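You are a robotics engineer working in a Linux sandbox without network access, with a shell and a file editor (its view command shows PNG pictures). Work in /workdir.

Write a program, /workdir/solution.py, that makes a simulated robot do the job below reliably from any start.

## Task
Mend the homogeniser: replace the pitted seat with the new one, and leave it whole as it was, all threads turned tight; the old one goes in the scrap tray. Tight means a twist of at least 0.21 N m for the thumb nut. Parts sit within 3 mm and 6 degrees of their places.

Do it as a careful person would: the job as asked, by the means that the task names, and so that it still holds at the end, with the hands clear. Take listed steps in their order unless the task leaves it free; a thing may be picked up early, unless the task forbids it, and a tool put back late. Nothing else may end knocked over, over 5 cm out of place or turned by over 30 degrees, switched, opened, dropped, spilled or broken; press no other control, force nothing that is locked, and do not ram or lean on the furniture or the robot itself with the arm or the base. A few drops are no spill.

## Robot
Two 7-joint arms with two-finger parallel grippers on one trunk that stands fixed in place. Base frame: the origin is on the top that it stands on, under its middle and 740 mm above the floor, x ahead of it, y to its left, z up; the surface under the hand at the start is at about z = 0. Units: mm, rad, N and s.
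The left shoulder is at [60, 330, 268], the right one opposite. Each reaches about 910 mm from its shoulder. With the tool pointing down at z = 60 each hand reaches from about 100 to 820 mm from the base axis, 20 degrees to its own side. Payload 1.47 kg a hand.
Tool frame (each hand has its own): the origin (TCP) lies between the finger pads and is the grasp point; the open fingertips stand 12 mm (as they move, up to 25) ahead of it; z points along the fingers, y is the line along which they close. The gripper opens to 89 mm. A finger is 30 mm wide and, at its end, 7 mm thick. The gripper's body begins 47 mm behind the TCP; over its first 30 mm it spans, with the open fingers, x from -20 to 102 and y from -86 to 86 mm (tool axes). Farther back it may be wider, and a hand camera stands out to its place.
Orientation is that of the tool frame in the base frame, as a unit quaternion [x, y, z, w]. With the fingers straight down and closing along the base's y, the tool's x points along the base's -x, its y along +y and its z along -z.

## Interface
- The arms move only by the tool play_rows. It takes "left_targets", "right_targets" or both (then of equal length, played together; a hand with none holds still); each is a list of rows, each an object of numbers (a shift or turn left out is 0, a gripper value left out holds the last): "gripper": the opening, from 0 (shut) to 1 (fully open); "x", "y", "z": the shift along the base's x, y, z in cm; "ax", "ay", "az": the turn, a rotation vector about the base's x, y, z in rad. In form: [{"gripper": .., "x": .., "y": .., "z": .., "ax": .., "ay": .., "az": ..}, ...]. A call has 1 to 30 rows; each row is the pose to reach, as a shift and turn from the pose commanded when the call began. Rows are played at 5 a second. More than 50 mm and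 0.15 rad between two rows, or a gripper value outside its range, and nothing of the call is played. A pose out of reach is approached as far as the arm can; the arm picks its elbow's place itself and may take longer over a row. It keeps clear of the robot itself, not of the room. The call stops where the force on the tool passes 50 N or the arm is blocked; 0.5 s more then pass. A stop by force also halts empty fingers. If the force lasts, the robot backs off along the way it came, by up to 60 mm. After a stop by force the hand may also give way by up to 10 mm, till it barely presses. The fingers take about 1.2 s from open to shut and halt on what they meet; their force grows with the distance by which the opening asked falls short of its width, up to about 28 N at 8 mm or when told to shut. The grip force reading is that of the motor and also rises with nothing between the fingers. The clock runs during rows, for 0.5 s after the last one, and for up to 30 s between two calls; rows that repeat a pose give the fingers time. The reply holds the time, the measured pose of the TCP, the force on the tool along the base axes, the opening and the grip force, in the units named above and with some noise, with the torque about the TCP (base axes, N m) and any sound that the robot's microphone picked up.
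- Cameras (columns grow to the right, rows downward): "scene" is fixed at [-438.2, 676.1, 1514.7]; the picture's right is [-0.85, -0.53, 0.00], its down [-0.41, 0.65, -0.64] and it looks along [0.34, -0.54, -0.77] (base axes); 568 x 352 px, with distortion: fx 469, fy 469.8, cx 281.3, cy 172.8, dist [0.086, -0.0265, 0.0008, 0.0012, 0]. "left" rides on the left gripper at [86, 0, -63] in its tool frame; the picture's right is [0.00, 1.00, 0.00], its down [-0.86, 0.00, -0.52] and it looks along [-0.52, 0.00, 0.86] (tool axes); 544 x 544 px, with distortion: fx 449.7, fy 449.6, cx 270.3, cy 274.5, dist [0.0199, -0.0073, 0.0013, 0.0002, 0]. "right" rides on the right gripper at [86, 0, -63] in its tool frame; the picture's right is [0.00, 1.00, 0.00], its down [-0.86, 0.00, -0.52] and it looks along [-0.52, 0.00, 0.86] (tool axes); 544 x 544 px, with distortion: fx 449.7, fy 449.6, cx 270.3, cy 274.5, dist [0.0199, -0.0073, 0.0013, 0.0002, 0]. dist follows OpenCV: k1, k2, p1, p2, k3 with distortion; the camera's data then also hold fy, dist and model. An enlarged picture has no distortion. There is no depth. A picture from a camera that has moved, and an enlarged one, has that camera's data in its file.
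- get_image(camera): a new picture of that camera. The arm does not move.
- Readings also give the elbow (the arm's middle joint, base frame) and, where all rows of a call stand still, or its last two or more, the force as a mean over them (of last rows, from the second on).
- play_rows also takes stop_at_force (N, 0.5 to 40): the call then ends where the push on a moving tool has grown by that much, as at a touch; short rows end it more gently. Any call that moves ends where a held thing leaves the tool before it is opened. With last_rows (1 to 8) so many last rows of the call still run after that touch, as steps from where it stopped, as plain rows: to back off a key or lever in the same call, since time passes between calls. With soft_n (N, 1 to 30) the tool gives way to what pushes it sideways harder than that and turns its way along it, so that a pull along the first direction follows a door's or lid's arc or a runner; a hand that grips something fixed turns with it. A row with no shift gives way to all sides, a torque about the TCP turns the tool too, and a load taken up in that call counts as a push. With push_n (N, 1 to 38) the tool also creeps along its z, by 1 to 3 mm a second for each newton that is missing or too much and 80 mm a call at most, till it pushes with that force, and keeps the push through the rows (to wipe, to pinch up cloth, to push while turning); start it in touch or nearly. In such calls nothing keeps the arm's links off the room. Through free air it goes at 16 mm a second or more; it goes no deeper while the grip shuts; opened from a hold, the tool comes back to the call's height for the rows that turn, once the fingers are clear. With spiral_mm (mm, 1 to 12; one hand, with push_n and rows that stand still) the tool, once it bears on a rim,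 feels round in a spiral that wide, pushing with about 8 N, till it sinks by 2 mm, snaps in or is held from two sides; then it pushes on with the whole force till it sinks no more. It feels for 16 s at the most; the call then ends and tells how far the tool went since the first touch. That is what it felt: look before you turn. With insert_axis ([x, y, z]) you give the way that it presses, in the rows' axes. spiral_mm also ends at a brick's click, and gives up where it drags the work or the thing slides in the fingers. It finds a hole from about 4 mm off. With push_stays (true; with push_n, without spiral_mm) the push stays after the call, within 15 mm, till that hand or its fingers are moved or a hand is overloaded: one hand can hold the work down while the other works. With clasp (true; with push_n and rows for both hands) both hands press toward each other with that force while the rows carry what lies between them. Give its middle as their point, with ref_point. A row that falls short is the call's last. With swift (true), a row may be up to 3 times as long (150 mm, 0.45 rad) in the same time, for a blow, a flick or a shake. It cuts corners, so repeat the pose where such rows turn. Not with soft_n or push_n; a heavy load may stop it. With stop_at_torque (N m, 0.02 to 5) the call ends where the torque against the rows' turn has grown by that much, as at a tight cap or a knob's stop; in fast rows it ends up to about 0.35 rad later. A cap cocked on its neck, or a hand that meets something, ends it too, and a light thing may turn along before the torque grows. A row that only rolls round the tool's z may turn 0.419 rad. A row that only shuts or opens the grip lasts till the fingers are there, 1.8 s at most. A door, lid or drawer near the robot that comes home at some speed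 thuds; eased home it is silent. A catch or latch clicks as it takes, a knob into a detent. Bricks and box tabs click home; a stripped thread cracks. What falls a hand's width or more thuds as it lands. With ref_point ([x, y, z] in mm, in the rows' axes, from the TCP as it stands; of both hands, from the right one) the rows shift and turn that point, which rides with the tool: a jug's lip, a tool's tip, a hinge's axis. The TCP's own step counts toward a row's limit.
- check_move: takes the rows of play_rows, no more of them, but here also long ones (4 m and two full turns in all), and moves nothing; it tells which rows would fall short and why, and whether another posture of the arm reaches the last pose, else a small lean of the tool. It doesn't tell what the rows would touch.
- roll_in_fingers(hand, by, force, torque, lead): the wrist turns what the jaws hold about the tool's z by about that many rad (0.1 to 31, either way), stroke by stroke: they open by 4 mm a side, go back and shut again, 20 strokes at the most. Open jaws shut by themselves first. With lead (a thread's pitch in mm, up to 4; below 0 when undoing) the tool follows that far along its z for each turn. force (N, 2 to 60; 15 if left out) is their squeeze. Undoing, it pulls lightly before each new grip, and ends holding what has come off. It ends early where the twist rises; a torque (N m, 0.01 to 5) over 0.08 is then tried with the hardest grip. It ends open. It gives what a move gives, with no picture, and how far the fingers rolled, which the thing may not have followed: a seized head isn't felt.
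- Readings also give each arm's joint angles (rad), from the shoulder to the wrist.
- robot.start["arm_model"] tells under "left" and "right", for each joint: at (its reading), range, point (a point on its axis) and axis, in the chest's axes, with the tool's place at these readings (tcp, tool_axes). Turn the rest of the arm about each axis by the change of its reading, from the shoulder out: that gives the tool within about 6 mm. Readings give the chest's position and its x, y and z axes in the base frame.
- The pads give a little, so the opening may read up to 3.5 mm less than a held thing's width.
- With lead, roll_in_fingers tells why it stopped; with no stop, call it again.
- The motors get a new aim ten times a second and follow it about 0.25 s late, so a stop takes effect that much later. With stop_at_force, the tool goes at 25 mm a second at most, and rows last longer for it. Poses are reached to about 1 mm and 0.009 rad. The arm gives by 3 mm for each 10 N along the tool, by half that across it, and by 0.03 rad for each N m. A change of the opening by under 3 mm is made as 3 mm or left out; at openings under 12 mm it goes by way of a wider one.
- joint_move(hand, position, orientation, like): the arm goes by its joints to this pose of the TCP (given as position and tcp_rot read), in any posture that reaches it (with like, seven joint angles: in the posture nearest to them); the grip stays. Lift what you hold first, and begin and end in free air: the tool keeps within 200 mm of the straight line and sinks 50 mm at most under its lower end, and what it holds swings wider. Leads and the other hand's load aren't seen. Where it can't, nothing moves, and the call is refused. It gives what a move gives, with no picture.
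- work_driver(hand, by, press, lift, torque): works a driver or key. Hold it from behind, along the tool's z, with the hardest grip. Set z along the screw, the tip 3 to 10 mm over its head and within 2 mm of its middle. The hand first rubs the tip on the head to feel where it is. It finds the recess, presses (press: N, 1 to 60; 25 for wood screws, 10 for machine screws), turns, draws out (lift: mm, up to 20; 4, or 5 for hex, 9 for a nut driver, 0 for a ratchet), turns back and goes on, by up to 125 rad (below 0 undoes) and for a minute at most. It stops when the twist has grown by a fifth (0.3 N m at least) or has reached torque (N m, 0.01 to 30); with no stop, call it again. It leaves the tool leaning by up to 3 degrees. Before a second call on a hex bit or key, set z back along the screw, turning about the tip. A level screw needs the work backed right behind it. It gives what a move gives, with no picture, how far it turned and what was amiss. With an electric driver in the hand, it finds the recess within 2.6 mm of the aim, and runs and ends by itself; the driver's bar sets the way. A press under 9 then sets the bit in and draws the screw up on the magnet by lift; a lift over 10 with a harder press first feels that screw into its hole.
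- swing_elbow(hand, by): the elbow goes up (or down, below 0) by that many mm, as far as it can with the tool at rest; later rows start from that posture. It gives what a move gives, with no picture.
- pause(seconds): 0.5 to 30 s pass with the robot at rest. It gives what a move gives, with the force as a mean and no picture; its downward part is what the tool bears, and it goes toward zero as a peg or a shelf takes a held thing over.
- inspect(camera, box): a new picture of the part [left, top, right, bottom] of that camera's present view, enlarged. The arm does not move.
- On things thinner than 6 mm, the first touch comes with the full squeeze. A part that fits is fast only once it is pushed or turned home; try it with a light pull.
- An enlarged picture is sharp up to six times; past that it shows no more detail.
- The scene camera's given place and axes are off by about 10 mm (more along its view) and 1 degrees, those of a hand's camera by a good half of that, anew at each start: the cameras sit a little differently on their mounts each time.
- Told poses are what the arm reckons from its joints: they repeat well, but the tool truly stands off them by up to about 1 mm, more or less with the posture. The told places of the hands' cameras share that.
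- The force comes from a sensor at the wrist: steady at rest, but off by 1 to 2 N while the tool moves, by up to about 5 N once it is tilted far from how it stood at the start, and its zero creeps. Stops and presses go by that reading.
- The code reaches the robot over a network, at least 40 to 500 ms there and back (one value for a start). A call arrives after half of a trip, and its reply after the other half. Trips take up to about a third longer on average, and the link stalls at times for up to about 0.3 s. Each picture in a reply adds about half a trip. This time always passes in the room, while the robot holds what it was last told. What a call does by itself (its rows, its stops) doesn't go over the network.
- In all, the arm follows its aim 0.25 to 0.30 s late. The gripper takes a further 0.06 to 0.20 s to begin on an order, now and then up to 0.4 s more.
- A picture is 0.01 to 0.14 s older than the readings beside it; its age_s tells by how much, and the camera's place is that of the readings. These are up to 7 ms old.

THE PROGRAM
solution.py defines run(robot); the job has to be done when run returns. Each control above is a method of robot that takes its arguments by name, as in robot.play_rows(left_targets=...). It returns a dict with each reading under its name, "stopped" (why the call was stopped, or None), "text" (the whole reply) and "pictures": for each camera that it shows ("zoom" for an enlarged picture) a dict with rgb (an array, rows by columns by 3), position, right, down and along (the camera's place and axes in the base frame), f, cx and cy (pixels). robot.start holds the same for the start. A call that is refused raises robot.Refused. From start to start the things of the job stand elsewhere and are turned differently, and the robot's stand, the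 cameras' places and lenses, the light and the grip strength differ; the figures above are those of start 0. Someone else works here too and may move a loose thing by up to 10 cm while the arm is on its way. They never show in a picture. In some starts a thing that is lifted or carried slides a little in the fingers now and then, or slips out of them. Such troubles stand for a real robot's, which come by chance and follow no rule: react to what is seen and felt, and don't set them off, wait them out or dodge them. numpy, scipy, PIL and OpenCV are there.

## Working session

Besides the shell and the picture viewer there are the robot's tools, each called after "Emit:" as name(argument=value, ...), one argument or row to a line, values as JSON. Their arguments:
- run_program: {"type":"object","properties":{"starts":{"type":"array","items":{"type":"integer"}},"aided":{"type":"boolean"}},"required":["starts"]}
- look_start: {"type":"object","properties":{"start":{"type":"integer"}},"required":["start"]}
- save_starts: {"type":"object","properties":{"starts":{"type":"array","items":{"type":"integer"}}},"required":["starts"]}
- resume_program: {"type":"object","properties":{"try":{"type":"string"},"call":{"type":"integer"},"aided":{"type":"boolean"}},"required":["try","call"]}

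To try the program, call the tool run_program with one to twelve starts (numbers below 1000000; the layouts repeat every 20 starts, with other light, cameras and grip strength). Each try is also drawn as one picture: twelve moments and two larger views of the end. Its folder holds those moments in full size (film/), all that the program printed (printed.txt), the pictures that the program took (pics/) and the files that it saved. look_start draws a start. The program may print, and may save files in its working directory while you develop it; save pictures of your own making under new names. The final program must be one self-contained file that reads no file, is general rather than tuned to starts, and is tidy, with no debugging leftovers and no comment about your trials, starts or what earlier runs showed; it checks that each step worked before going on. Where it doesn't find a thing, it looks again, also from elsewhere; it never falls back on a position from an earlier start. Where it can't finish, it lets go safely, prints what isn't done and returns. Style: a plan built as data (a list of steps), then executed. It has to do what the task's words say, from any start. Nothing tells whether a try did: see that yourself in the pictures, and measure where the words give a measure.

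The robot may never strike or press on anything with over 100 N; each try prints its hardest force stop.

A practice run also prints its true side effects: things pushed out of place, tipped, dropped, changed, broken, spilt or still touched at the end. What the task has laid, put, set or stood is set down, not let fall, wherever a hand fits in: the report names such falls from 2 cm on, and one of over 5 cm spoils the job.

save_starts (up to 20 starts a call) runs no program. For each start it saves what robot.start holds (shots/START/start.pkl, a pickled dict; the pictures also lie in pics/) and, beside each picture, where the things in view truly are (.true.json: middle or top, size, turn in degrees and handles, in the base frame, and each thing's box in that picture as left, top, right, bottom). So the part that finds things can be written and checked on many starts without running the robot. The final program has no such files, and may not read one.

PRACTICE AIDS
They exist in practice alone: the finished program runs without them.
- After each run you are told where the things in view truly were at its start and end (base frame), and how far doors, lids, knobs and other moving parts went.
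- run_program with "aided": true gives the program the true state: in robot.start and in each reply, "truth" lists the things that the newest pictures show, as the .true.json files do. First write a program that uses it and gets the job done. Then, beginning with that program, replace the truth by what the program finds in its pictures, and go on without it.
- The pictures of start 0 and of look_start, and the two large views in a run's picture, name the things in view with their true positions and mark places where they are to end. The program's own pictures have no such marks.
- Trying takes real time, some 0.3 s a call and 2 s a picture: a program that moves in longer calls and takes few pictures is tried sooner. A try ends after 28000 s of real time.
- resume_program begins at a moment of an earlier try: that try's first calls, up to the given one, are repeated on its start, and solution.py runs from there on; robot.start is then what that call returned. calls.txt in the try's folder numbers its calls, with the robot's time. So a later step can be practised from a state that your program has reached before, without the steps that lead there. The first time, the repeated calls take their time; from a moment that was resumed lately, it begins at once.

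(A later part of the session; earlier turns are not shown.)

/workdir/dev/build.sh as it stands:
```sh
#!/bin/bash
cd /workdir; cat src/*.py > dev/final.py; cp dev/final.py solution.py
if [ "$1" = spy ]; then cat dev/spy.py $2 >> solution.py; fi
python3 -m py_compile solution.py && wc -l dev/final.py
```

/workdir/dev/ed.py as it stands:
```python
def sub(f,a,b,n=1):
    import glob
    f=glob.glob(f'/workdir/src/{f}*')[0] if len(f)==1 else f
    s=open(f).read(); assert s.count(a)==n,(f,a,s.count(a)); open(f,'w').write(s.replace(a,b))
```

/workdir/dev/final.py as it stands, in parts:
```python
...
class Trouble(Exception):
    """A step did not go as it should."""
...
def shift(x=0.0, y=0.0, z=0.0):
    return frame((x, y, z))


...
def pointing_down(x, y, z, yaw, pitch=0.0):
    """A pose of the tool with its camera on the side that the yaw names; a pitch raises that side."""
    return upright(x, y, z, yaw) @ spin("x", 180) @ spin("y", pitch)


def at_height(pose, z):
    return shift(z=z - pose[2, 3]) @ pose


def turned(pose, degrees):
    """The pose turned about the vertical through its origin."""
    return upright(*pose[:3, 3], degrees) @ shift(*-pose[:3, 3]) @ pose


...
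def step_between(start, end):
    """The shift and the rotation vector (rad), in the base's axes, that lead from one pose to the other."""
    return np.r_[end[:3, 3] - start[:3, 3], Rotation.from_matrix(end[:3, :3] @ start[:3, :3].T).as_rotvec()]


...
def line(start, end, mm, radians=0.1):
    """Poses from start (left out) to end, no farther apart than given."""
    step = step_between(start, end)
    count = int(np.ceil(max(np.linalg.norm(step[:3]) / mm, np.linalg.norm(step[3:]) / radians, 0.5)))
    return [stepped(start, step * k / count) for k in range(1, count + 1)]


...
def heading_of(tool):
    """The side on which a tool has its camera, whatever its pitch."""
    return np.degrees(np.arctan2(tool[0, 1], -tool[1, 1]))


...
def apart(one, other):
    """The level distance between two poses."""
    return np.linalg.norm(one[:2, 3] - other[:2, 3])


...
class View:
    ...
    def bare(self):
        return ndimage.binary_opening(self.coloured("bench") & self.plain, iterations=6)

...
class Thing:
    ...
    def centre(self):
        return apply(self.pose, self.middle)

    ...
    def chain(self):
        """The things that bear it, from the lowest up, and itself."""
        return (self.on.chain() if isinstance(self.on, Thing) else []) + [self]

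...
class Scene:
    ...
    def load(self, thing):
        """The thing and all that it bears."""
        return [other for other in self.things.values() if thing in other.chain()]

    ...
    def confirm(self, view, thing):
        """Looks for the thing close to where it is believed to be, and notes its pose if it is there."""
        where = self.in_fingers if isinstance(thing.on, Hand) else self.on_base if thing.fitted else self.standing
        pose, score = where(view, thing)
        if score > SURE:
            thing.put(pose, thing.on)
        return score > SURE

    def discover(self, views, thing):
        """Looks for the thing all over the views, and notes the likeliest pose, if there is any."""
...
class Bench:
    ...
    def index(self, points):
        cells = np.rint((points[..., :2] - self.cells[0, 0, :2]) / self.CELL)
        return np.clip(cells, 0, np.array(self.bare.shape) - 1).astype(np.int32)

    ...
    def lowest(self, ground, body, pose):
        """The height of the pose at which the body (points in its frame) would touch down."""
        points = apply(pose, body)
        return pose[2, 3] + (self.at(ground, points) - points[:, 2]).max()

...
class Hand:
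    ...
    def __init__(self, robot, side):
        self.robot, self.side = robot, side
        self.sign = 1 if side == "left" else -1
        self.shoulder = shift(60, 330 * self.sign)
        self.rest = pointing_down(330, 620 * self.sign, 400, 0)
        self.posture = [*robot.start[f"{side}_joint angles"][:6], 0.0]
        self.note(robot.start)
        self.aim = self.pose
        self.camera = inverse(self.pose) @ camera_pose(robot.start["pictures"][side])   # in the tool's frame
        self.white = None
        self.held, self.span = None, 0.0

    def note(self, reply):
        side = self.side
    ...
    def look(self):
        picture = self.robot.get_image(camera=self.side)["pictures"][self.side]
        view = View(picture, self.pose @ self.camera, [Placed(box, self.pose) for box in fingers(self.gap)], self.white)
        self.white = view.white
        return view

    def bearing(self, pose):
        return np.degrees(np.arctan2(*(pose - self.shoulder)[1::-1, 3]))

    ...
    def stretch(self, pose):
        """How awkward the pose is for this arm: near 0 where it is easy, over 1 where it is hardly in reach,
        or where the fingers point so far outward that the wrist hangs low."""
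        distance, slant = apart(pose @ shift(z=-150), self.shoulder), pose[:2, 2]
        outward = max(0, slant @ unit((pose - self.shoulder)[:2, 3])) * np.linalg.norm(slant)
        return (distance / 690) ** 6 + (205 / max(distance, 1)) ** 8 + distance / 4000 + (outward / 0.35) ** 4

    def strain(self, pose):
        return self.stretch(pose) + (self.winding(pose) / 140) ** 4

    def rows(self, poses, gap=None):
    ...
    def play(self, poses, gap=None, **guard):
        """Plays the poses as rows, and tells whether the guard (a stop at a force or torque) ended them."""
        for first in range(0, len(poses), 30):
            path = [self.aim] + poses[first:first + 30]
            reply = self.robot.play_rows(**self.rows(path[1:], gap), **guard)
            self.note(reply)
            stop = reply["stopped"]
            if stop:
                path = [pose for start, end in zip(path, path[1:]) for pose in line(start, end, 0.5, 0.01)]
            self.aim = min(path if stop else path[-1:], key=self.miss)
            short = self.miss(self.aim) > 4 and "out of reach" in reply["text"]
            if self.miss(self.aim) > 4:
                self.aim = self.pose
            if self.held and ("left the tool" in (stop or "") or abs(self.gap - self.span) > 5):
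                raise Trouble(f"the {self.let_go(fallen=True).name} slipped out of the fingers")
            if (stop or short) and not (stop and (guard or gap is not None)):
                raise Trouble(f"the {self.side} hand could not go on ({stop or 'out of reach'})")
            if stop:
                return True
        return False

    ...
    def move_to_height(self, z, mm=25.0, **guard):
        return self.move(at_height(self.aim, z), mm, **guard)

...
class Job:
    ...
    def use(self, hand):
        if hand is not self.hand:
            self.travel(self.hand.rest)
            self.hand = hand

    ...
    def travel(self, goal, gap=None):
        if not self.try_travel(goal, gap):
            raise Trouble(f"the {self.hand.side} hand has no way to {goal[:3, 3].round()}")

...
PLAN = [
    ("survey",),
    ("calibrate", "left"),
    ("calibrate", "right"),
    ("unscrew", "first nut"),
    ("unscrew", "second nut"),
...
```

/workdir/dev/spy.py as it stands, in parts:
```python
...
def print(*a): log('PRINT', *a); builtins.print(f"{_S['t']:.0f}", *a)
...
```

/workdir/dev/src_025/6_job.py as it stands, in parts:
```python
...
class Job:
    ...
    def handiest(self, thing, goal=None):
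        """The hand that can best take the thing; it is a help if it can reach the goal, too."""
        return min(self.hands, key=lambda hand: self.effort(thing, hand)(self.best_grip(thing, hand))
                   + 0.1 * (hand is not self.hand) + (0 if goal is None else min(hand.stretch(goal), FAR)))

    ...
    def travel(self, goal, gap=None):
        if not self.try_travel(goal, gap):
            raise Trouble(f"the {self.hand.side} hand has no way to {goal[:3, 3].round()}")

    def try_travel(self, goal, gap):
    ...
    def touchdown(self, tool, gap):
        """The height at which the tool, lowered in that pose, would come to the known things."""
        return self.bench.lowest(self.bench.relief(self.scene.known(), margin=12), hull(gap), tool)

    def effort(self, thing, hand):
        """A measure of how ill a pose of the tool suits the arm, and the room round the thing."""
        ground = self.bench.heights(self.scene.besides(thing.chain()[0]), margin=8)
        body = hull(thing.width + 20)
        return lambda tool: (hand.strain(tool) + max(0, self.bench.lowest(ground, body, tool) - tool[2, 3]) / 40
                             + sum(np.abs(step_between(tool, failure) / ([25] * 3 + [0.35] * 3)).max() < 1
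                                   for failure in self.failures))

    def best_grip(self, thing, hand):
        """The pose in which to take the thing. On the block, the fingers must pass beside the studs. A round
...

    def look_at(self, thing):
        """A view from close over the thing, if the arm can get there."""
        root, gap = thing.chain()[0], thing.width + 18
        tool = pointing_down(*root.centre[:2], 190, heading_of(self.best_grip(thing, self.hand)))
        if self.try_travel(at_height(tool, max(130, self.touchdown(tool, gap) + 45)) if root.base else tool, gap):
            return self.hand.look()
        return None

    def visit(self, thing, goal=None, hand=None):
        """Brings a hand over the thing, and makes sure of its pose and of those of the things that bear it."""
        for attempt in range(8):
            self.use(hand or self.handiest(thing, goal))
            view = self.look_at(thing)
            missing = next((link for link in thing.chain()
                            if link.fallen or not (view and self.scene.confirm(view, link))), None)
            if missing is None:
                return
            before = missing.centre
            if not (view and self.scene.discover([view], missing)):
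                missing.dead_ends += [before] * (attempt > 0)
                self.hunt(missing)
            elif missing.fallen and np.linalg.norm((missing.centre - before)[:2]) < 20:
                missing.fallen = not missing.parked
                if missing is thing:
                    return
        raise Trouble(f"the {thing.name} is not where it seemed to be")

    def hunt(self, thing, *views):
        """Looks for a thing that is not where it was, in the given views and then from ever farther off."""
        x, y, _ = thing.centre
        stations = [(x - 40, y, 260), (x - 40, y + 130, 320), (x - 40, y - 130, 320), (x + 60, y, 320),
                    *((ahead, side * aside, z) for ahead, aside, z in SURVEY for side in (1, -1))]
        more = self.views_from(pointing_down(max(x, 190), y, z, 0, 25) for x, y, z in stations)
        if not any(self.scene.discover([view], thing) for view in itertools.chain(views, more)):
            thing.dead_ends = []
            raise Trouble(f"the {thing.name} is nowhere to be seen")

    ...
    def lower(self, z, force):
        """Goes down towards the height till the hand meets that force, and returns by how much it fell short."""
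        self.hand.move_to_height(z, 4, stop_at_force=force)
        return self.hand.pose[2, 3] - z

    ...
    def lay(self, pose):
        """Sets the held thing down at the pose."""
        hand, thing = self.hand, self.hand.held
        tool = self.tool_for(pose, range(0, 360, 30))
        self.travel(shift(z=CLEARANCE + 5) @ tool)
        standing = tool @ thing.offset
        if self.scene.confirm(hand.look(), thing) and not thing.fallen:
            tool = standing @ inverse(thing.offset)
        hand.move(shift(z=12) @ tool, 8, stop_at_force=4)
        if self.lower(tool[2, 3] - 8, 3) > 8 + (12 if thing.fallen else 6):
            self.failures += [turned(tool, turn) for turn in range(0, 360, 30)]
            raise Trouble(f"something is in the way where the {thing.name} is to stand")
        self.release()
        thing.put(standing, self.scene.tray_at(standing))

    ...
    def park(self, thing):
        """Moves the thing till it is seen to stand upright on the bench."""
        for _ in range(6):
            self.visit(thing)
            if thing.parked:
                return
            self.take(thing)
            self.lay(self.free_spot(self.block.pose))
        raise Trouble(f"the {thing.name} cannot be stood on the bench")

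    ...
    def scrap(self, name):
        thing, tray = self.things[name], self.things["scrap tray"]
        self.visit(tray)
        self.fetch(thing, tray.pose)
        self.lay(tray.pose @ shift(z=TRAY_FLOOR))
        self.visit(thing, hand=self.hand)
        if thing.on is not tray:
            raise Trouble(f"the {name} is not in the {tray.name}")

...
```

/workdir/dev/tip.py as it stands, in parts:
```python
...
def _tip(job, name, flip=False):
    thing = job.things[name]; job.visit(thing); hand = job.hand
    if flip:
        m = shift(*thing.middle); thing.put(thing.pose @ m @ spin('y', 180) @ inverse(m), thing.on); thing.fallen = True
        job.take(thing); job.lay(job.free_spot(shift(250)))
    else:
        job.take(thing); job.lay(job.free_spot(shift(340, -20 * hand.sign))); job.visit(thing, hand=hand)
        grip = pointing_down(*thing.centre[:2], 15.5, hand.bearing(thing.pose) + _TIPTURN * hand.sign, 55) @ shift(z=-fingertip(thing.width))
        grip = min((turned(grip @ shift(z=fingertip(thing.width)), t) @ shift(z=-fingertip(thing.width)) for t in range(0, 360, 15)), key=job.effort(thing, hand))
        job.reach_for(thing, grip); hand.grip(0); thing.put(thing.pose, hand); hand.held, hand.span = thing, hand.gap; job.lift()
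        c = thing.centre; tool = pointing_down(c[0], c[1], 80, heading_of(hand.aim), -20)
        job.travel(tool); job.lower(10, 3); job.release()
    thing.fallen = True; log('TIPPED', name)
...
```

```bash
cd /workdir; grep "#245 " runs/025_start30/log.txt | cut -c1-600; grep -h "passed its limit" runs/0[12]*/log.txt | cut -c1-150; grep -v "CHECK" runs/025_start33/log.txt | awk '/STEP calibrate right/{f=1} f' | cut -c1-190 | head -40; grep CHECK runs/025_start33/log.txt | awk '$1>140 && $1<200' | cut -c1-230 | sed -n '1,4p;20,22p'
```

```text
 473.4   #245 l play5 [159.7,-0.6,35.9] h-96 F[0.4,0.1,-1.9] Tz0.01 g38.1 J[52,0,21,155,0,25,-23] stopped in row 5 (left hand): the force on the tool passed its limit at 50 N (the readings 
 473.4   #245 l play5 [159.7,-0.6,35.9] h-96 F[0.4,0.1,-1.9] Tz0.01 g38.1 J[52,0,21,155,0,25,-23] stopped in row 5 (left hand): the force on the tool 
 102.7 STEP calibrate right cpu 75
 111.0   #36 l play28 [329.8,619.6,400.0] h-0 F[0.2,-0.1,-0.3] Tz0.0 g89.0 J[44,-44,-56,100,-36,105,-13]  
 113.0   #37 l swin0 [330.3,619.7,399.7] h0 F[0.0,0.0,-0.3] Tz0.02 g89.0 J[-34,-14,-11,103,-3,91,-44]  ['left hand out of reach, approached as far as the arm can: row 1']
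 119.9   #39 r play30 [249.4,-27.1,280.5] h59 F[0.0,-0.3,0.2] Tz0.0 g89.0 J[25,-27,28,131,12,74,-13]  
 122.6   #40 r play10 [166.1,138.0,239.8] h77 F[-0.1,0.0,-0.5] Tz0.0 g89.0 J[31,2,47,113,-2,65,2]  
 122.6   look 9
 122.6     see block 0.75 (170.3,145.2,10.3 y43.5 t0.5) err [2.9 7.5 9.8] true yaw -136.0 tilt 0 
 132.6   #88 r play9 [186.8,118.1,180.3] h57 F[0.0,0.0,-0.5] Tz0.0 g89.0 J[30,3,45,122,-3,56,19]  
 132.6   look 10
 132.6     see block 0.73 (172.7,144.1,10.1 y43.3 t0.4) err [5.5 6.4 9.6] true yaw -136.0 tilt 0 
 138.8   #106 r play9 [196.4,137.5,220.1] h32 F[0.0,0.0,-0.1] Tz0.0 g89.0 J[31,5,44,114,-4,63,45]  
 138.8   look 11
 138.8     see block 0.81 (173.8,140.9,9.6 y43.4 t0.5) err [7.  3.4 9.1] true yaw -136.0 tilt 0 
 145.0   #109 r play18 [186.2,138.4,191.0] h92 F[0.2,0.1,0.2] Tz0.0 g89.0 J[35,7,41,117,-5,58,-13]  
 145.0   look 12
 145.0     see block 0.73 (168.3,146.4,10.3 y43.5 t0.4) err [1.  8.6 9.8] true yaw -136.0 tilt 0 
 150.7   #112 r play16 [167.1,107.9,229.8] h42 F[0.1,0.0,-0.2] Tz0.0 g89.0 J[35,-5,40,121,3,63,32]  
 150.7   look 13
 150.7     see block 0.73 (174.0,142.3,10.3 y43.4 t0.3) err [7.1 4.7 9.8] true yaw -136.0 tilt 0 
 150.7 mount right [-8.13 -1.81 10.43  0.22  0.07 -0.43] (166.9,138.4,0.0 y43.7 t0.0)
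 150.7    state at call 113
 150.7 STEP unscrew first nut cpu 83
 157.9   #130 r play14 [189.8,138.3,259.3] h-0 F[0.0,0.6,0.1] Tz-0.03 g89.0 J[31,0,54,115,-27,66,97]  
 157.9   look 14
 157.9     see block 0.75 (168.0,138.2,-0.2 y43.7 t0.0) err [ 1.   0.2 -0.7] true yaw -136.0 tilt 0 
 173.0   #148 r play3 [189.6,138.4,259.8] h-0 F[0.4,0.0,0.2] Tz0.0 g89.0 J[31,0,54,115,-27,66,97]  
 173.0   look 15
 173.0     see block 0.28 (182.8,122.7,-0.3 y43.7 t0.6) err [ 15.7 -14.7  -0.8] true yaw -136.0 tilt 0 
 188.7   #166 r play8 [189.7,7.4,319.5] h0 F[0.3,0.0,0.2] Tz0.0 g89.0 J[37,-36,36,133,-3,69,70]  
 188.7   look 16
 188.7     see block 0.37 (181.8,203.8,-1.5 y110.6 t0.1) err [14.7 65.9 -2. ] true yaw -136.0 tilt 0 
 201.1   #169 r play7 [227.7,138.5,319.8] h0 F[0.4,0.2,0.1] Tz0.0 g89.0 J[25,-2,56,107,-24,71,87]  
 201.1   look 17
 201.1     see block 0.32 (188.6,157.7,0.3 y43.7 t0.3) err [21.9 19.8 -0.2] true yaw -136.0 tilt 0 
 215.6   #172 r play7 [299.4,129.7,420.1] h0 F[0.0,0.2,0.2] Tz0.0 g89.0 J[23,3,52,88,-26,84,76]  
 215.6   look 18
 215.6     see block 0.29 (518.4,22.2,-0.5 y9.2 t0.7) err [ 350.7 -116.1   -1. ] true yaw -136.0 tilt 0 
 236.5   #175 r play14 [299.6,-130.3,419.4] h0 F[0.5,0.3,0.2] Tz-0.01 g89.0 J[26,-47,16,129,-4,77,39]  
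 236.5   look 19
 236.5     see block 0.34 (503.7,-33.3,-2.5 y99.7 t3.3) err [ 333.7 -173.    -3.1] true yaw -136.0 tilt 0 
 150.7 CHECK right hand would fall short: row 3, 4 (row 3: the arm would meet the other arm; short by 8.0 mm and 0.0 rad; another posture of the arm reaches the last pose)
 150.7 CHECK right hand would fall short: row 3, 4 (row 3: the arm would meet the other arm; short by 8.0 mm and 0.0 rad; another posture of the arm reaches the last pose)
 150.7 CHECK right hand would fall short: row 3, 4 (row 3: the arm would meet the other arm; short by 8.0 mm and 0.017 rad; another posture of the arm reaches the last pose)
 150.7 CHECK right hand would fall short: row 5, 6, 7 (row 5: the arm would meet the other arm; short by 25.0 mm and 0.0 rad; another posture of the arm reaches the last pose)
 157.9 CHECK right hand would fall short: row 13, 14 (row 13: the arm would meet the other arm; short by 7.0 mm and 0.017 rad; another posture of the arm reaches the last pose)
 157.9 CHECK right hand would fall short: row 13, 14 (row 13: the arm would meet the other arm; short by 9.0 mm and 0.07 rad; another posture of the arm reaches the last pose)
 157.9 CHECK right hand would fall short: row 13, 14 (row 13: the arm would meet the other arm; short by 8.0 mm and 0.017 rad; another posture of the arm reaches the last pose)
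```

View /workdir/runs/025_start33/film.png

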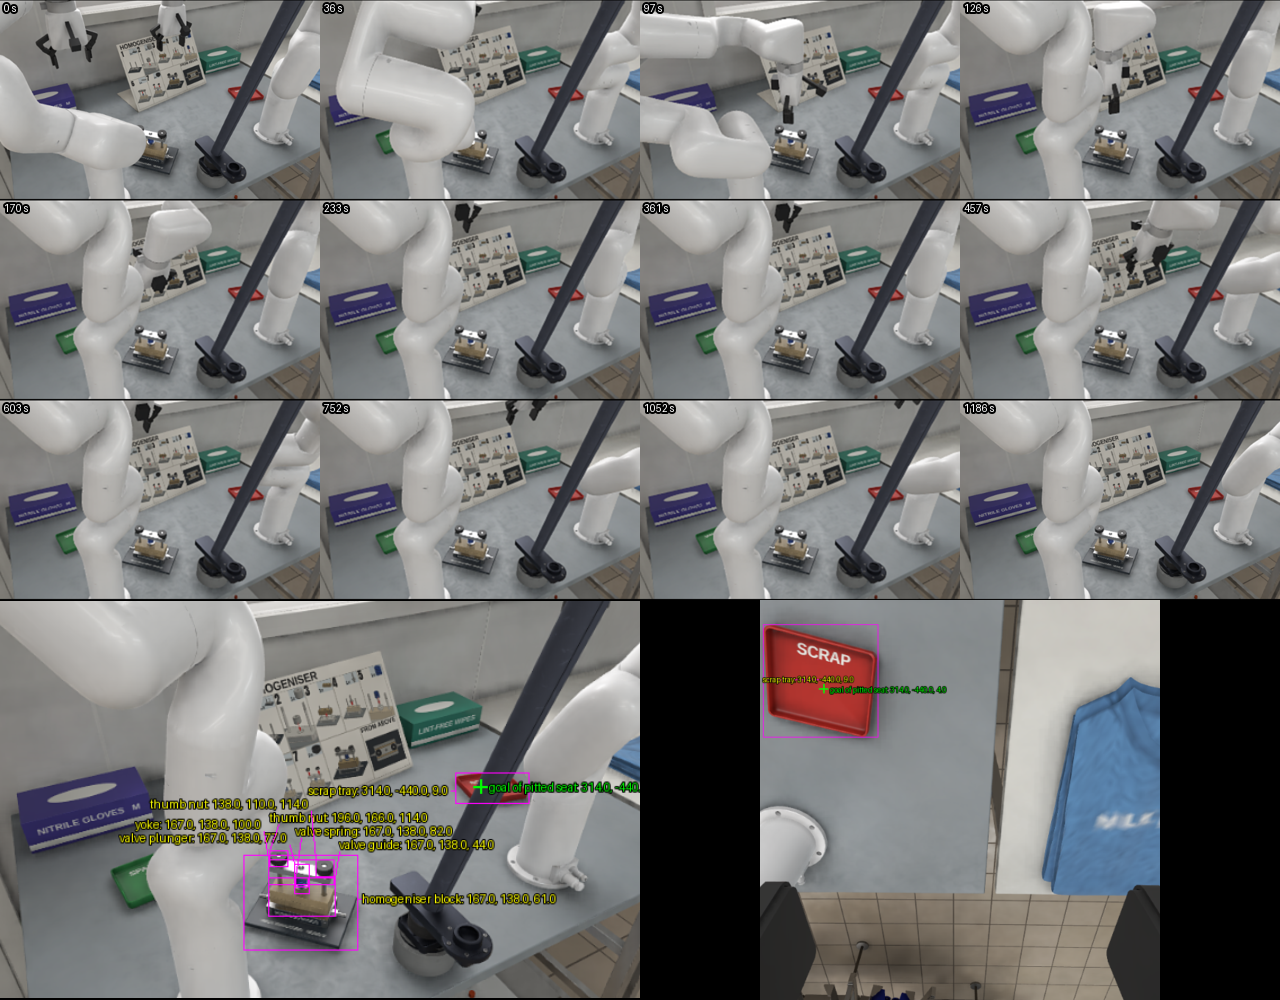

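```bash
cd /workdir; for r in runs/025_* runs/019_*; do awk '/see guide.*HELD/{c++; f=(c==1)?3:0} f>0{f--; if(f==0) print}' $r/log.txt | cut -c1-135; done; grep "#245 " runs/025_start30/calls.txt | head -2; sed -n '245p' runs/025_start30/calls.txt | cut -c1-600; python3 - <<'EOF'
import json,glob,numpy as np
for s in range(20):
    T={}
    for f in glob.glob(f'/workdir/shots/{s}/pics/*.true.json'):
        d=json.load(open(f)); d=d if isinstance(d,list) else d.get('things',d)
        for t in d: T[t['name']]=t
    b=T.get('homogeniser block')
    if b:
        c=np.array(b.get('centre',b.get('middle')))[:2]; print(s,c,b['yaw'],round(np.hypot(c[0]-60,abs(c[1])-330)),round(np.hypot(*c)),end=' | ')
EOF
```

```text
 460.4   #246 r play5 [279.6,-200.8,36.2] h51 F[0.3,0.1,-2.1] Tz-0.01 g37.9 J[41,-17,-13,172,-9,24,-15] stopped in row 5 (right hand): 
 495.1   #255 r play5 [279.4,-139.6,36.5] h32 F[0.0,0.2,-2.5] Tz-0.01 g38.0 J[19,-10,24,165,10,24,2] stopped in row 5 (right hand): the
 608.6   #277 l play5 [199.6,120.9,37.6] h-92 F[0.4,-0.3,-2.5] Tz0.0 g38.1 J[39,-18,22,172,16,26,-46] stopped in row 5 (left hand): the
 473.4   #245 l play5 [159.7,-0.6,35.9] h-96 F[0.4,0.1,-1.9] Tz0.01 g38.1 J[52,0,21,155,0,25,-23] stopped in row 5 (left hand): the for
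 491.1   #242 r play5 [260.8,-158.8,36.4] h45 F[-0.2,-0.5,-2.9] Tz0.01 g38.1 J[64,-16,-28,170,-17,25,7] stopped in row 5 (right hand): 
 453.4   #247 l play5 [180.7,78.3,38.9] h-65 F[0.0,0.1,-2.1] Tz0.0 g38.0 J[38,-13,31,167,16,25,-11] stopped in row 5 (left hand): the f
 447.6   #239 r play5 [180.6,40.5,37.1] h61 F[-0.8,0.4,-1.5] Tz0.0 g38.1 J[62,7,10,146,-3,28,13] stopped in row 5 (right hand): the for
 426.4   #246 r play5 [279.5,-200.3,36.2] h52 F[0.2,0.0,-2.5] Tz0.0 g37.9 J[42,-17,-15,172,-10,24,-14] stopped in row 5 (right hand): t
 442.0   #238 r play5 [240.0,-500.1,40.0] h-59 F[0.6,-0.1,-2.1] Tz-0.02 g38.1 J[-37,-19,-9,173,-6,26,20] stopped in row 5 (right hand):
 428.2   #237 r play5 [340.6,-359.4,36.9] h44 F[-0.3,0.4,-2.4] Tz-0.01 g38.1 J[12,-11,-21,167,-9,24,-44] stopped in row 5 (right hand):
 521.8   #247 l play5 [300.3,-1.9,37.0] h-95 F[0.3,-0.6,-2.4] Tz0.01 g38.0 J[40,10,14,142,-5,29,-37] stopped in row 5 (left hand): the 
 420.9   #237 r play5 [359.9,-0.4,36.2] h53 F[0.0,-0.5,-2.8] Tz0.0 g38.0 J[19,17,27,134,-15,32,5] stopped in row 5 (right hand): the fo
 453.5   #248 l play5 [279.7,-20.6,37.2] h-102 F[-0.1,-0.6,-2.2] Tz0.01 g38.2 J[36,11,21,140,-8,29,-38] stopped in row 5 (left hand): t
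 422.1   #245 r play5 [340.2,120.3,36.5] h53 F[-0.7,0.1,-1.6] Tz0.0 g38.1 J[30,31,30,114,-23,41,21] stopped in row 5 (right hand): the 
245 473.4 s play_rows
0 [173. -30.] -128.0 321 176 | 1 [ 298. -115.] -74.0 321 319 | 2 [ 289. -150.] -115.0 291 326 | 3 [ 334. -244.] -123.0 287 414 | 4 [ 326. -195.] -59.0 298 380 | 5 [184.  57.] -148.0 300 193 | 6 [ 223. -121.] -91.0 265 254 | 7 [ 336. -179.] -136.0 315 381 | 8 [324. 252.] -95.0 275 410 | 9 [ 256. -240.] -93.0 216 351 | 10 [ 233. -235.] -96.0 197 331 | 11 [193. 137.] -127.0 234 237 | 12 [166.  18.] -135.0 330 167 | 13 [167. 138.] -136.0 220 217 | 14 [361. 216.] -65.0 322 421 | 15 [160. 135.] -120.0 219 209 | 16 [ 234. -141.] -119.0 257 273 | 17 [124. -27.] -92.0 310 127 | 18 [296. 233.] -102.0 255 377 | 19 [157.  72.] -126.0 276 173 | 
```

```bash
cd /workdir; for r in 018_start15 019_start31 018_start9 025_start30 019_start38 019_start28 019_start39; do echo $r $(awk '/STEP/{s=$3" "$4} /play/{h[s]=h[s] $3; if(!(s in o)){o[s]=++n; k[n]=s}} END{for(i=4;i<=n;i++){t=h[k[i]]; printf "%s:%s ", substr(k[i],1,3), substr(t,length(t))}}' runs/$r/log.txt); done
cat > /tmp/probe.py <<'EOF'
def _probe(job):
    job.bench.bare[:] = True
    out = open('probe.txt', 'w')
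    for hand in job.hands[::-1]:
        job.use(hand); s = hand.sign
        job.travel(pointing_down(300, 0, 300, 0), 50)
        for z in (190, 130, 40):
            out.write(f"{hand.side} z={z}\n")
            for y in (-280, -240, -200, -160, -120, -80, 80, 120, 160, 200, 240, 280):
                row = []
                for x in (120, 160, 200, 240, 280):
                    c = ''
                    for w in (-85, -40, 0, 40, 85):
                        g = pointing_down(x, y * s, z, hand.bearing(shift(x, y * s)) + w)
                        t = hand.robot.check_move(**hand.rows(line(hand.aim, at_height(g, z + 60), 40, 0.2) + line(at_height(g, z + 60), g, 20)))['text']
                        c += '.' if 'short' not in t else 'O' if 'other arm' in t else 'J' if 'its end' in t else 'S'
                    row.append(c)
                out.write(f"{y:5d} " + ' '.join(row) + '\n'); out.flush()
Job.probe = _probe
PLAN[:] = [("probe",)]
EOF
dev/build.sh spy /tmp/probe.py
```

```text
018_start15 uns:r uns:r tak:r tak:r scr:r fit:l fit:r fit:r fit:r fit:r fit:r fre:r fit:r run:r run:r tig:r tig:r ins:r
019_start31 uns:r uns:r tak:r tak:r scr:r fit:l fit:r fit:r fit:r fit:r fit:r fit:r fre:r run:r run:r tig:r tig:r ins:r
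018_start9 uns:r uns:l tak:l tak:l scr:r fit:l fit:l fit:l fit:l fit:l fit:l fit:r run:r run:l fre:l tig:l tig:l ins:l
025_start30 uns:l uns:l tak:l tak:l scr:r fit:l fit:l fit:l fit:l fit:l fit:l fit:l run:l run:l tig:l tig:l ins:l
019_start38 uns:l uns:l tak:l tak:l scr:r fit:l fit:l fit:l fit:l fit:l fit:l fit:l run:l run:l tig:l tig:l ins:l
019_start28 uns:l uns:l tak:l tak:l scr:r fit:l fit:l fit:l fit:l fit:l fit:l fit:l run:l run:l tig:l tig:l ins:l
019_start39 uns:r uns:r tak:r tak:r scr:r fit:l fit:l fit:r fit:r fit:r fit:r fit:r run:r run:r tig:r tig:r ins:r
1449 dev/final.py
```

Emit:
run_program(
  starts=[33],
  aided=true,
)

```text
start 33: the program ran to its end; ended at 268 s after 1815 calls; force stops 0; side effects: none; picture: runs/026_start33/film.png
truly, at the start (base frame, mm): homogeniser block middle [167.0, 138.0, 61.0], turned -136.0 degrees; new seat middle [373.0, 344.0, 13.0], turned -84.0 degrees; valve guide middle [167.0, 138.0, 44.0], turned -136.0 degrees; valve plunger middle [167.0, 138.0, 77.0], turned -136.0 degrees; valve spring middle [167.0, 138.0, 82.0], turned -136.0 degrees; yoke middle [167.0, 138.0, 100.0], turned -136.0 degrees; thumb nut middle [196.0, 166.0, 114.0], turned -136.0 degrees; thumb nut middle [138.0, 110.0, 114.0], turned -136.0 degrees; leaflet middle [552.0, -123.0, 133.0], turned -81.0 degrees; spares tray middle [381.0, 345.0, 9.0], turned -84.0 degrees; glove pack middle [635.0, 420.0, 38.0], turned -90.0 degrees
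truly, at the end (base frame, mm): homogeniser block middle [167.0, 138.0, 61.0], turned -136.0 degrees; new seat middle [373.0, 344.0, 13.0], turned -84.0 degrees; valve guide middle [167.0, 138.0, 44.0], turned -136.0 degrees; valve plunger middle [167.0, 138.0, 77.0], turned -136.0 degrees; valve spring middle [167.0, 138.0, 82.0], turned -136.0 degrees; yoke middle [167.0, 138.0, 100.0], turned -136.0 degrees; thumb nut middle [138.0, 110.0, 114.0], turned -136.0 degrees; scrap top [314.0, -440.0, 4.0], turned -104.0 degrees; scrap tray middle [314.0, -440.0, 9.0], turned -104.0 degrees
268 The homogeniser is mended.
```

```bash
cd /workdir; python3 - <<'EOF'
L=open('runs/026_start33/probe.txt').read().split('\n')
B=[L[i*13:(i+1)*13] for i in range(6)]
for h in (0,3):
    for rows in zip(*B[h:h+3]): print('  |  '.join(f'{r:35}' for r in rows))
EOF
```

```text
right z=190                          |  right z=130                          |  right z=40                         
 -280 OOOOO OOOOO ....O ..... .....  |   -280 OOOOO OOOOO ....O ..... .....  |   -280 OOOOO OSOOO ..S.O ..... .....
 -240 OOOOO OOOOO ....O ..... .....  |   -240 OOOOO OOOOO ....O ..... .....  |   -240 OOOOO .OOOO ....O ..... .....
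 -200 OOOOO .OOOO ....O ..... .....  |   -200 OOOOO ..OOO ....O ..... .....  |   -200 OOOOO ...O. ..... ..... .....
 -160 .O.OO ...OO ..... ..... .....  |   -160 .O.OO ...OO ..... ..... .....  |   -160 ..... ..... ..... ..... .....
 -120 ...O. ..... ..... ..... .....  |   -120 ...O. ..... ..... ..... .....  |   -120 ..... ..... ..... ..... .....
  -80 ..... ..... ..... ..... .....  |    -80 ..... ..... ..... ..... .....  |    -80 ..... ..... ..... ..... .....
   80 ..... ..... ..... ..... .....  |     80 ..... ..... ..... ..... .....  |     80 ..... ..... ..... ..... .....
  120 ..... ..... ..... ..... .....  |    120 ..... ..... ..... ..... .....  |    120 ..... ..... ..... ..... .....
  160 ..... ..... ..... ..... .....  |    160 ..... ..... ..... ..... .....  |    160 S.... ..... ..... ..... .....
  200 ..... ..... ..... ..... .....  |    200 S.... ..... ..... ..... .....  |    200 JJJJJ JJJJJ ..... ..... .....
  240 SSSSS S...S ..... ..... .....  |    240 SSSSS S...S ..... ..... .....  |    240 SJJJS JJJJS JJJJJ ..... .....
  280 SSSSS SSSSS ..... ..... .....  |    280 SSSSS SSSSS ..... ..... .....  |    280 SSSSS SJJJS JJJJJ ..... .....
left z=190                           |  left z=130                           |  left z=40                          
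 -280 OOOOO OOOOO O.... ..... .....  |   -280 OOOOO OOOOO O.... ..... .....  |   -280 OOOOO OOSSO O.S.. ..... .....
 -240 OOOOO OOOOO O.... ..... .....  |   -240 OOOOO OOOOO O.... ..... .....  |   -240 OOOOO OO.S. O.... ..... .....
 -200 OOOOO OO... ..... ..... .....  |   -200 OOOOO OO... ..... ..... .....  |   -200 OOOO. .O... ..... ..... .....
 -160 .O.O. OO... ..... ..... .....  |   -160 OO.O. OO... ..... ..... .....  |   -160 ..... ..... ..... ..... .....
 -120 .O... ..... ..... ..... .....  |   -120 .O... ..... ..... ..... .....  |   -120 ..... ..... ..... ..... .....
  -80 ..... ..... ..... ..... .....  |    -80 ..... ..... ..... ..... .....  |    -80 ..... ..... ..... ..... .....
   80 ..... ..... ..... ..... .....  |     80 ..... ..... ..... ..... .....  |     80 ..... ..... ..... ..... .....
  120 ..... ..... ..... ..... .....  |    120 ..... ..... ..... ..... .....  |    120 ..... ..... ..... ..... .....
  160 ..... ..... ..... ..... .....  |    160 ..... ..... ..... ..... .....  |    160 ...SS ..... ..... ..... .....
  200 ..... ..... ..... ..... .....  |    200 ....S ..... ..... ..... .....  |    200 JJJJJ JJJJJ ..... ..... .....
  240 SSSSS S...S ..... ..... .....  |    240 SSSSS S...S ..... ..... .....  |    240 SJJJS JJJJJ JJJJJ ..... .....
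  280 SSSSS SSSSS ..... ..... .....  |    280 SSSSS SSSSS ..... ..... .....  |    280 SSSSS SJJJS JJJJJ ..... .....
```

```bash
cd /workdir; python3 - <<'EOF'
exec(open('dev/ed.py').read())
sub('5','''        return (distance / 690) ** 6 + (205 / max(distance, 1)) ** 8 + distance / 4000 + (outward / 0.35) ** 4
''','''        near = (195 / max(distance, 1)) ** 8 + (205 / max(apart(pose, shift(20, -290 * self.sign)), 1)) ** 12
        return (distance / 690) ** 6 + distance / 4000 + near + (outward / 0.35) ** 4
''')
sub('5','''over 1 where it is hardly in reach,
        or where the fingers point so far outward that the wrist hangs low."""''','''over 1 where it is hardly in reach,
        too near to either shoulder, or so that the fingers point outward and the wrist hangs low."""''')
sub('5','''        self.held, self.span = None, 0.0
''','''        self.held, self.span = None, 0.0
        self.failures = []      # poses of the tool that this arm could not get to
''')
sub('5','''                raise Trouble(f"the {self.side} hand could not go on''','''                self.failures.append(self.aim)
                raise Trouble(f"the {self.side} hand could not go on''')
sub('6','''            raise Trouble(f"the {self.hand.side} hand has no way to''','''            self.hand.failures.append(goal)
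            raise Trouble(f"the {self.hand.side} hand has no way to''')
sub('6','''        return lambda tool: (hand.strain(tool) + max(0, self.bench.lowest(ground, body, tool) - tool[2, 3]) / 40
                             + sum(np.abs(step_between(tool, failure) / ([25] * 3 + [0.35] * 3)).max() < 1
                                   for failure in self.failures))
''','''
        def measure(tool):
            bad_luck = sum(0.3 + (np.linalg.norm(step_between(tool, failure)[3:]) < 0.4)
                           for failure in self.failures + hand.failures if apart(tool, failure) < 25)
            return hand.strain(tool) + max(0, self.bench.lowest(ground, body, tool) - tool[2, 3]) / 40 + bad_luck

        return measure
''')
s=open('src/6_job.py').read()
a=s.index('    def look_at('); b=s.index('    def hunt(')
s=s[:a]+'''    def look_at(self, thing):
        """A view from close over the thing, if the arm can get there."""
        root, gap, grip = thing.chain()[0], thing.width + 18, self.best_grip(thing, self.hand)
        tool = pointing_down(*root.centre[:2], 190, heading_of(grip))
        if self.try_travel(at_height(tool, max(130, self.touchdown(tool, gap) + 45)) if root.base else tool, gap):
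            return self.hand.look()
        self.hand.failures.append(grip)
        return None

    def visit(self, thing, goal=None):
        """Brings a hand over the thing, and makes sure of its pose and of those of the things that bear it."""
        for attempt in range(8):
            self.use(self.handiest(thing, goal))
            view = self.look_at(thing)
            if not (view or thing.fallen):
                continue
            missing = next((link for link in thing.chain()
                            if link.fallen or view and not self.scene.confirm(view, link)), None)
            if missing is None:
                return
            before = missing.centre
            if not (view and self.scene.discover([view], missing)):
                missing.dead_ends += [before] * (attempt > 0)
                self.hunt(missing)
            elif missing.fallen and np.linalg.norm((missing.centre - before)[:2]) < 20:
                missing.fallen = not missing.parked
                if missing is thing:
                    return
        raise Trouble(f"no hand gets a close look at the {thing.name}")

'''+s[b:]
s=s.replace("self.visit(thing, hand=self.hand)","self.visit(thing)")
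open('src/6_job.py','w').write(s)
sub('dev/tip.py',", hand=hand)",")")
sub('6','''        self.hand.move_to_height(z, 4, stop_at_force=force)''','''        self.hand.move_to_height(z, 2.5, stop_at_force=force)''')
sub('6','''            self.failures += [turned(tool, turn) for turn in range(0, 360, 30)]
''','''            self.failures += [turned(tool, turn) for turn in range(0, 360, 45)]
''')
EOF
grep -v "CHECK" runs/025_start26/log.txt | awk '/slipped/{f=1} f' | grep -v "see block\|state at\|  look " | sed 's/ F\[.*g\([0-9.]*\) J[^ ]*/ g\1/' | cut -c1-130 | head -64
```

```text
 282.9 PRINT unscrew first nut: the first nut slipped out of the fingers
 282.9 STEP free_hand cpu 89
 284.6   #120 r play1 [156.8,-44.4,118.6] h110 g40.0  
 286.6   #121 r play6 [156.4,-45.3,190.0] h110 g40.0  
 286.6 STEP unscrew first nut cpu 89
 288.5   #123 r play3 [156.1,-44.9,130.0] h110 g46.9  
 288.5     see first nut 0.57 (126.5,-46.6,-0.0 y110.0 t0.0) err [ 0.5  1.4 -0.5] true yaw 85.0 tilt 180 
 288.5     see first nut 0.84 (126.5,-48.2,17.0 y-70.0 t180.0) err [ 0.5 -0.2 -0.5] true yaw 85.0 tilt 180 
 288.5     see first nut 0.00   
 303.9   #126 r play28 [125.1,-47.8,129.6] h0 g46.9  
 303.9     see first nut 0.53 (128.1,-47.5,-0.0 y-70.0 t0.0) err [ 2.1  0.5 -0.5] true yaw 85.0 tilt 180 
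 303.9     see first nut 0.87 (126.4,-47.5,17.0 y110.0 t180.0) err [ 0.4  0.5 -0.5] true yaw 85.0 tilt 180 
 303.9     see first nut 0.00   
 319.2   #129 r play30 [329.2,-578.7,391.4] h0 g46.9  
 320.4   #130 r play2 [329.2,-619.8,400.2] h0 g46.9  
 327.7   #132 l play30 [183.7,38.8,175.8] h-14 g47.3  
 329.7   #133 l play6 [125.3,-48.7,131.0] h-16 g47.3  
 329.7     see first nut 0.54 (127.8,-50.3,-0.0 y110.0 t0.0) err [ 1.8 -2.3 -0.5] true yaw 85.0 tilt 180 
 329.7     see first nut 0.89 (126.1,-49.6,17.0 y-70.0 t180.0) err [ 0.1 -1.6 -0.5] true yaw 85.0 tilt 180 
 329.7     see first nut 0.00   
 340.8   #136 l play6 [125.7,-49.8,130.1] h-30 g53.2  
 342.0   #137 l play2 [125.6,-49.9,86.0] h-30 g53.2  
 345.6   #138 l play15 [125.6,-50.3,40.0] h-30 g53.2 stopped in row 14 (left hand): the force on the tool changed by as much as wa
 345.6 PRINT unscrew first nut: the fingers met something on their way to the first nut
 345.6 STEP free_hand cpu 113
 347.3   #139 l play1 [125.6,-50.4,40.4] h-30 g65.1  
 350.7   #140 l play13 [126.0,-50.2,190.2] h-30 g65.1  
 350.7 STEP unscrew first nut cpu 113
 354.0   #142 l play10 [125.5,-50.2,130.2] h-0 g47.3  
 354.0     see first nut 0.53 (128.7,-49.4,-0.0 y-70.0 t0.0) err [ 2.7 -1.4 -0.5] true yaw 85.0 tilt 180 
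 354.0     see first nut 0.88 (127.1,-49.2,17.0 y110.0 t180.0) err [ 1.1 -1.2 -0.5] true yaw 85.0 tilt 180 
 354.0     see first nut 0.00   
 362.7   #145 l play1 [126.1,-49.1,130.2] h-0 g47.3  
 362.7     see first nut 0.53 (128.6,-49.3,0.0 y110.0 t0.0) err [ 2.6 -1.3 -0.5] true yaw 85.0 tilt 180 
 362.7     see first nut 0.86 (127.0,-49.1,17.0 y-69.9 t180.0) err [ 1.  -1.1 -0.5] true yaw 85.0 tilt 180 
 362.7     see first nut 0.00   
 371.6   #148 l play1 [126.4,-49.2,130.1] h-0 g53.2  
 372.8   #149 l play2 [126.3,-49.1,85.9] h-0 g53.2  
 376.6   #150 l play15 [126.4,-49.5,25.6] h-0 g53.2  
 378.5   #151 l play1 [126.4,-49.4,25.7] h-0 g29.7  
 380.7   #152 l play7 [126.0,-49.2,55.5] h-0 g29.7  
 384.8   #155 l play21 [162.1,48.0,53.8] h-12 g0.0 stopped in row 12 (left hand): the held thing left the tool; the commanded pose
 384.8 PRINT unscrew first nut: the first nut slipped out of the fingers
 384.8 STEP free_hand cpu 127
 386.4   #156 l play1 [162.1,47.9,53.9] h-12 g40.0  
 389.6   #157 l play12 [162.1,48.4,189.7] h-12 g40.0  
 389.6 STEP unscrew first nut cpu 127
 394.4   #159 l play17 [159.0,49.3,129.8] h-73 g46.9  
 394.4     see first nut 0.88 (141.7,37.1,-0.0 y167.5 t0.0) err [-0.3 -0.9 -0.5] true yaw 118.0 tilt 0 
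 394.4     see first nut 0.00   
 398.4   #162 l play8 [141.3,37.4,129.7] h-73 g46.9  
 398.4     see first nut 0.87 (141.2,36.9,-0.0 y167.6 t0.0) err [-0.8 -1.1 -0.5] true yaw 118.0 tilt 0 
 398.4     see first nut 0.00   
 402.2   #165 l play7 [140.6,37.6,130.2] h-73 g46.9  
 402.2     see first nut 0.91 (141.2,37.7,-0.0 y167.6 t0.0) err [-0.8 -0.3 -0.5] true yaw 118.0 tilt 0 
 402.2 STEP unscrew second nut cpu 130
 406.8   #168 l play13 [222.4,-121.8,189.1] h-92 g46.9  
 406.8     see second nut 0.73 (222.5,-162.5,106.3 y88.9 t0.0) err [ 0.5 -1.5  0.8] true yaw -91.0 tilt 0 
 413.4   #171 l play20 [222.0,-162.2,189.6] h-12 g46.9  
 414.6   #172 l play2 [222.7,-161.8,156.6] h-12 g46.9  
 416.7   #173 l play6 [221.5,-162.5,133.4] h-12 g46.9  
 418.3   #174 l play4 [221.8,-162.0,132.9] h-94 g46.9  
 419.9   #175 l play1 [223.0,-162.3,133.3] h-93 g29.9  
 422.4   #176 l play8 [223.3,-161.0,134.1] h69 g29.9  
```

```bash
cd /workdir; ls; ls src dev runs | head -120; wc -l src/*.py
```

```text
__pycache__
dev
last.sh
mont.py
pics
runs
shots
solution.py
src
start0
summ.py
dev:
build.sh
dims.py
e1.py
e2.py
e3.py
e4.py
e5.py
e6.py
e7.py
e8.py
ed.py
final.py
head.py
lg.sh
lib0.py
off.py
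old_vision.py
resume.py
show.py
spy.py
src_019
src_025
t1.py
t10.py
t11.py
t12.py
t13.py
t14.py
t15.py
t16.py
t17.py
t18.py
t2.py
t3.py
t4.py
t5.py
t6.py
t7.py
t8.py
t9.py
tip.py
view.py

runs:
002_start19
003_start6
004_start6
005_start6
006_start6
007_start6
008_start6
009_start10
009_start12
009_start14
009_start15
009_start17
009_start3
009_start5
009_start9
010_start1
010_start16
010_start2
010_start6
011_start1
011_start16
011_start2
011_start6
012_start1
012_start6
013_start16
013_start17
014_start14
014_start16
014_start17
014_start9
015_start14
015_start16
015_start17
015_start9
016_start17
017_start1
017_start15
017_start17
017_start2
017_start3
017_start9
018_start1
018_start15
018_start17
018_start2
018_start3
018_start9
019_start20
019_start24
019_start27
019_start28
019_start31
019_start33
019_start38
019_start39
020_start39
021_start39
022_start39
023_start39
024_start39
025_start20
025_start25
025_start26
025_start30
025_start32
025_start33
025_start34
025_start36
026_start33

src:
0_head.py
1_geometry.py
2_vision.py
   19 src/0_head.py
  217 src/1_geometry.py
  220 src/2_vision.py
  115 src/3_things.py
  193 src/4_scene.py
  171 src/5_hand.py
  475 src/6_job.py
   50 src/7_plan.py
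 1460 total
```

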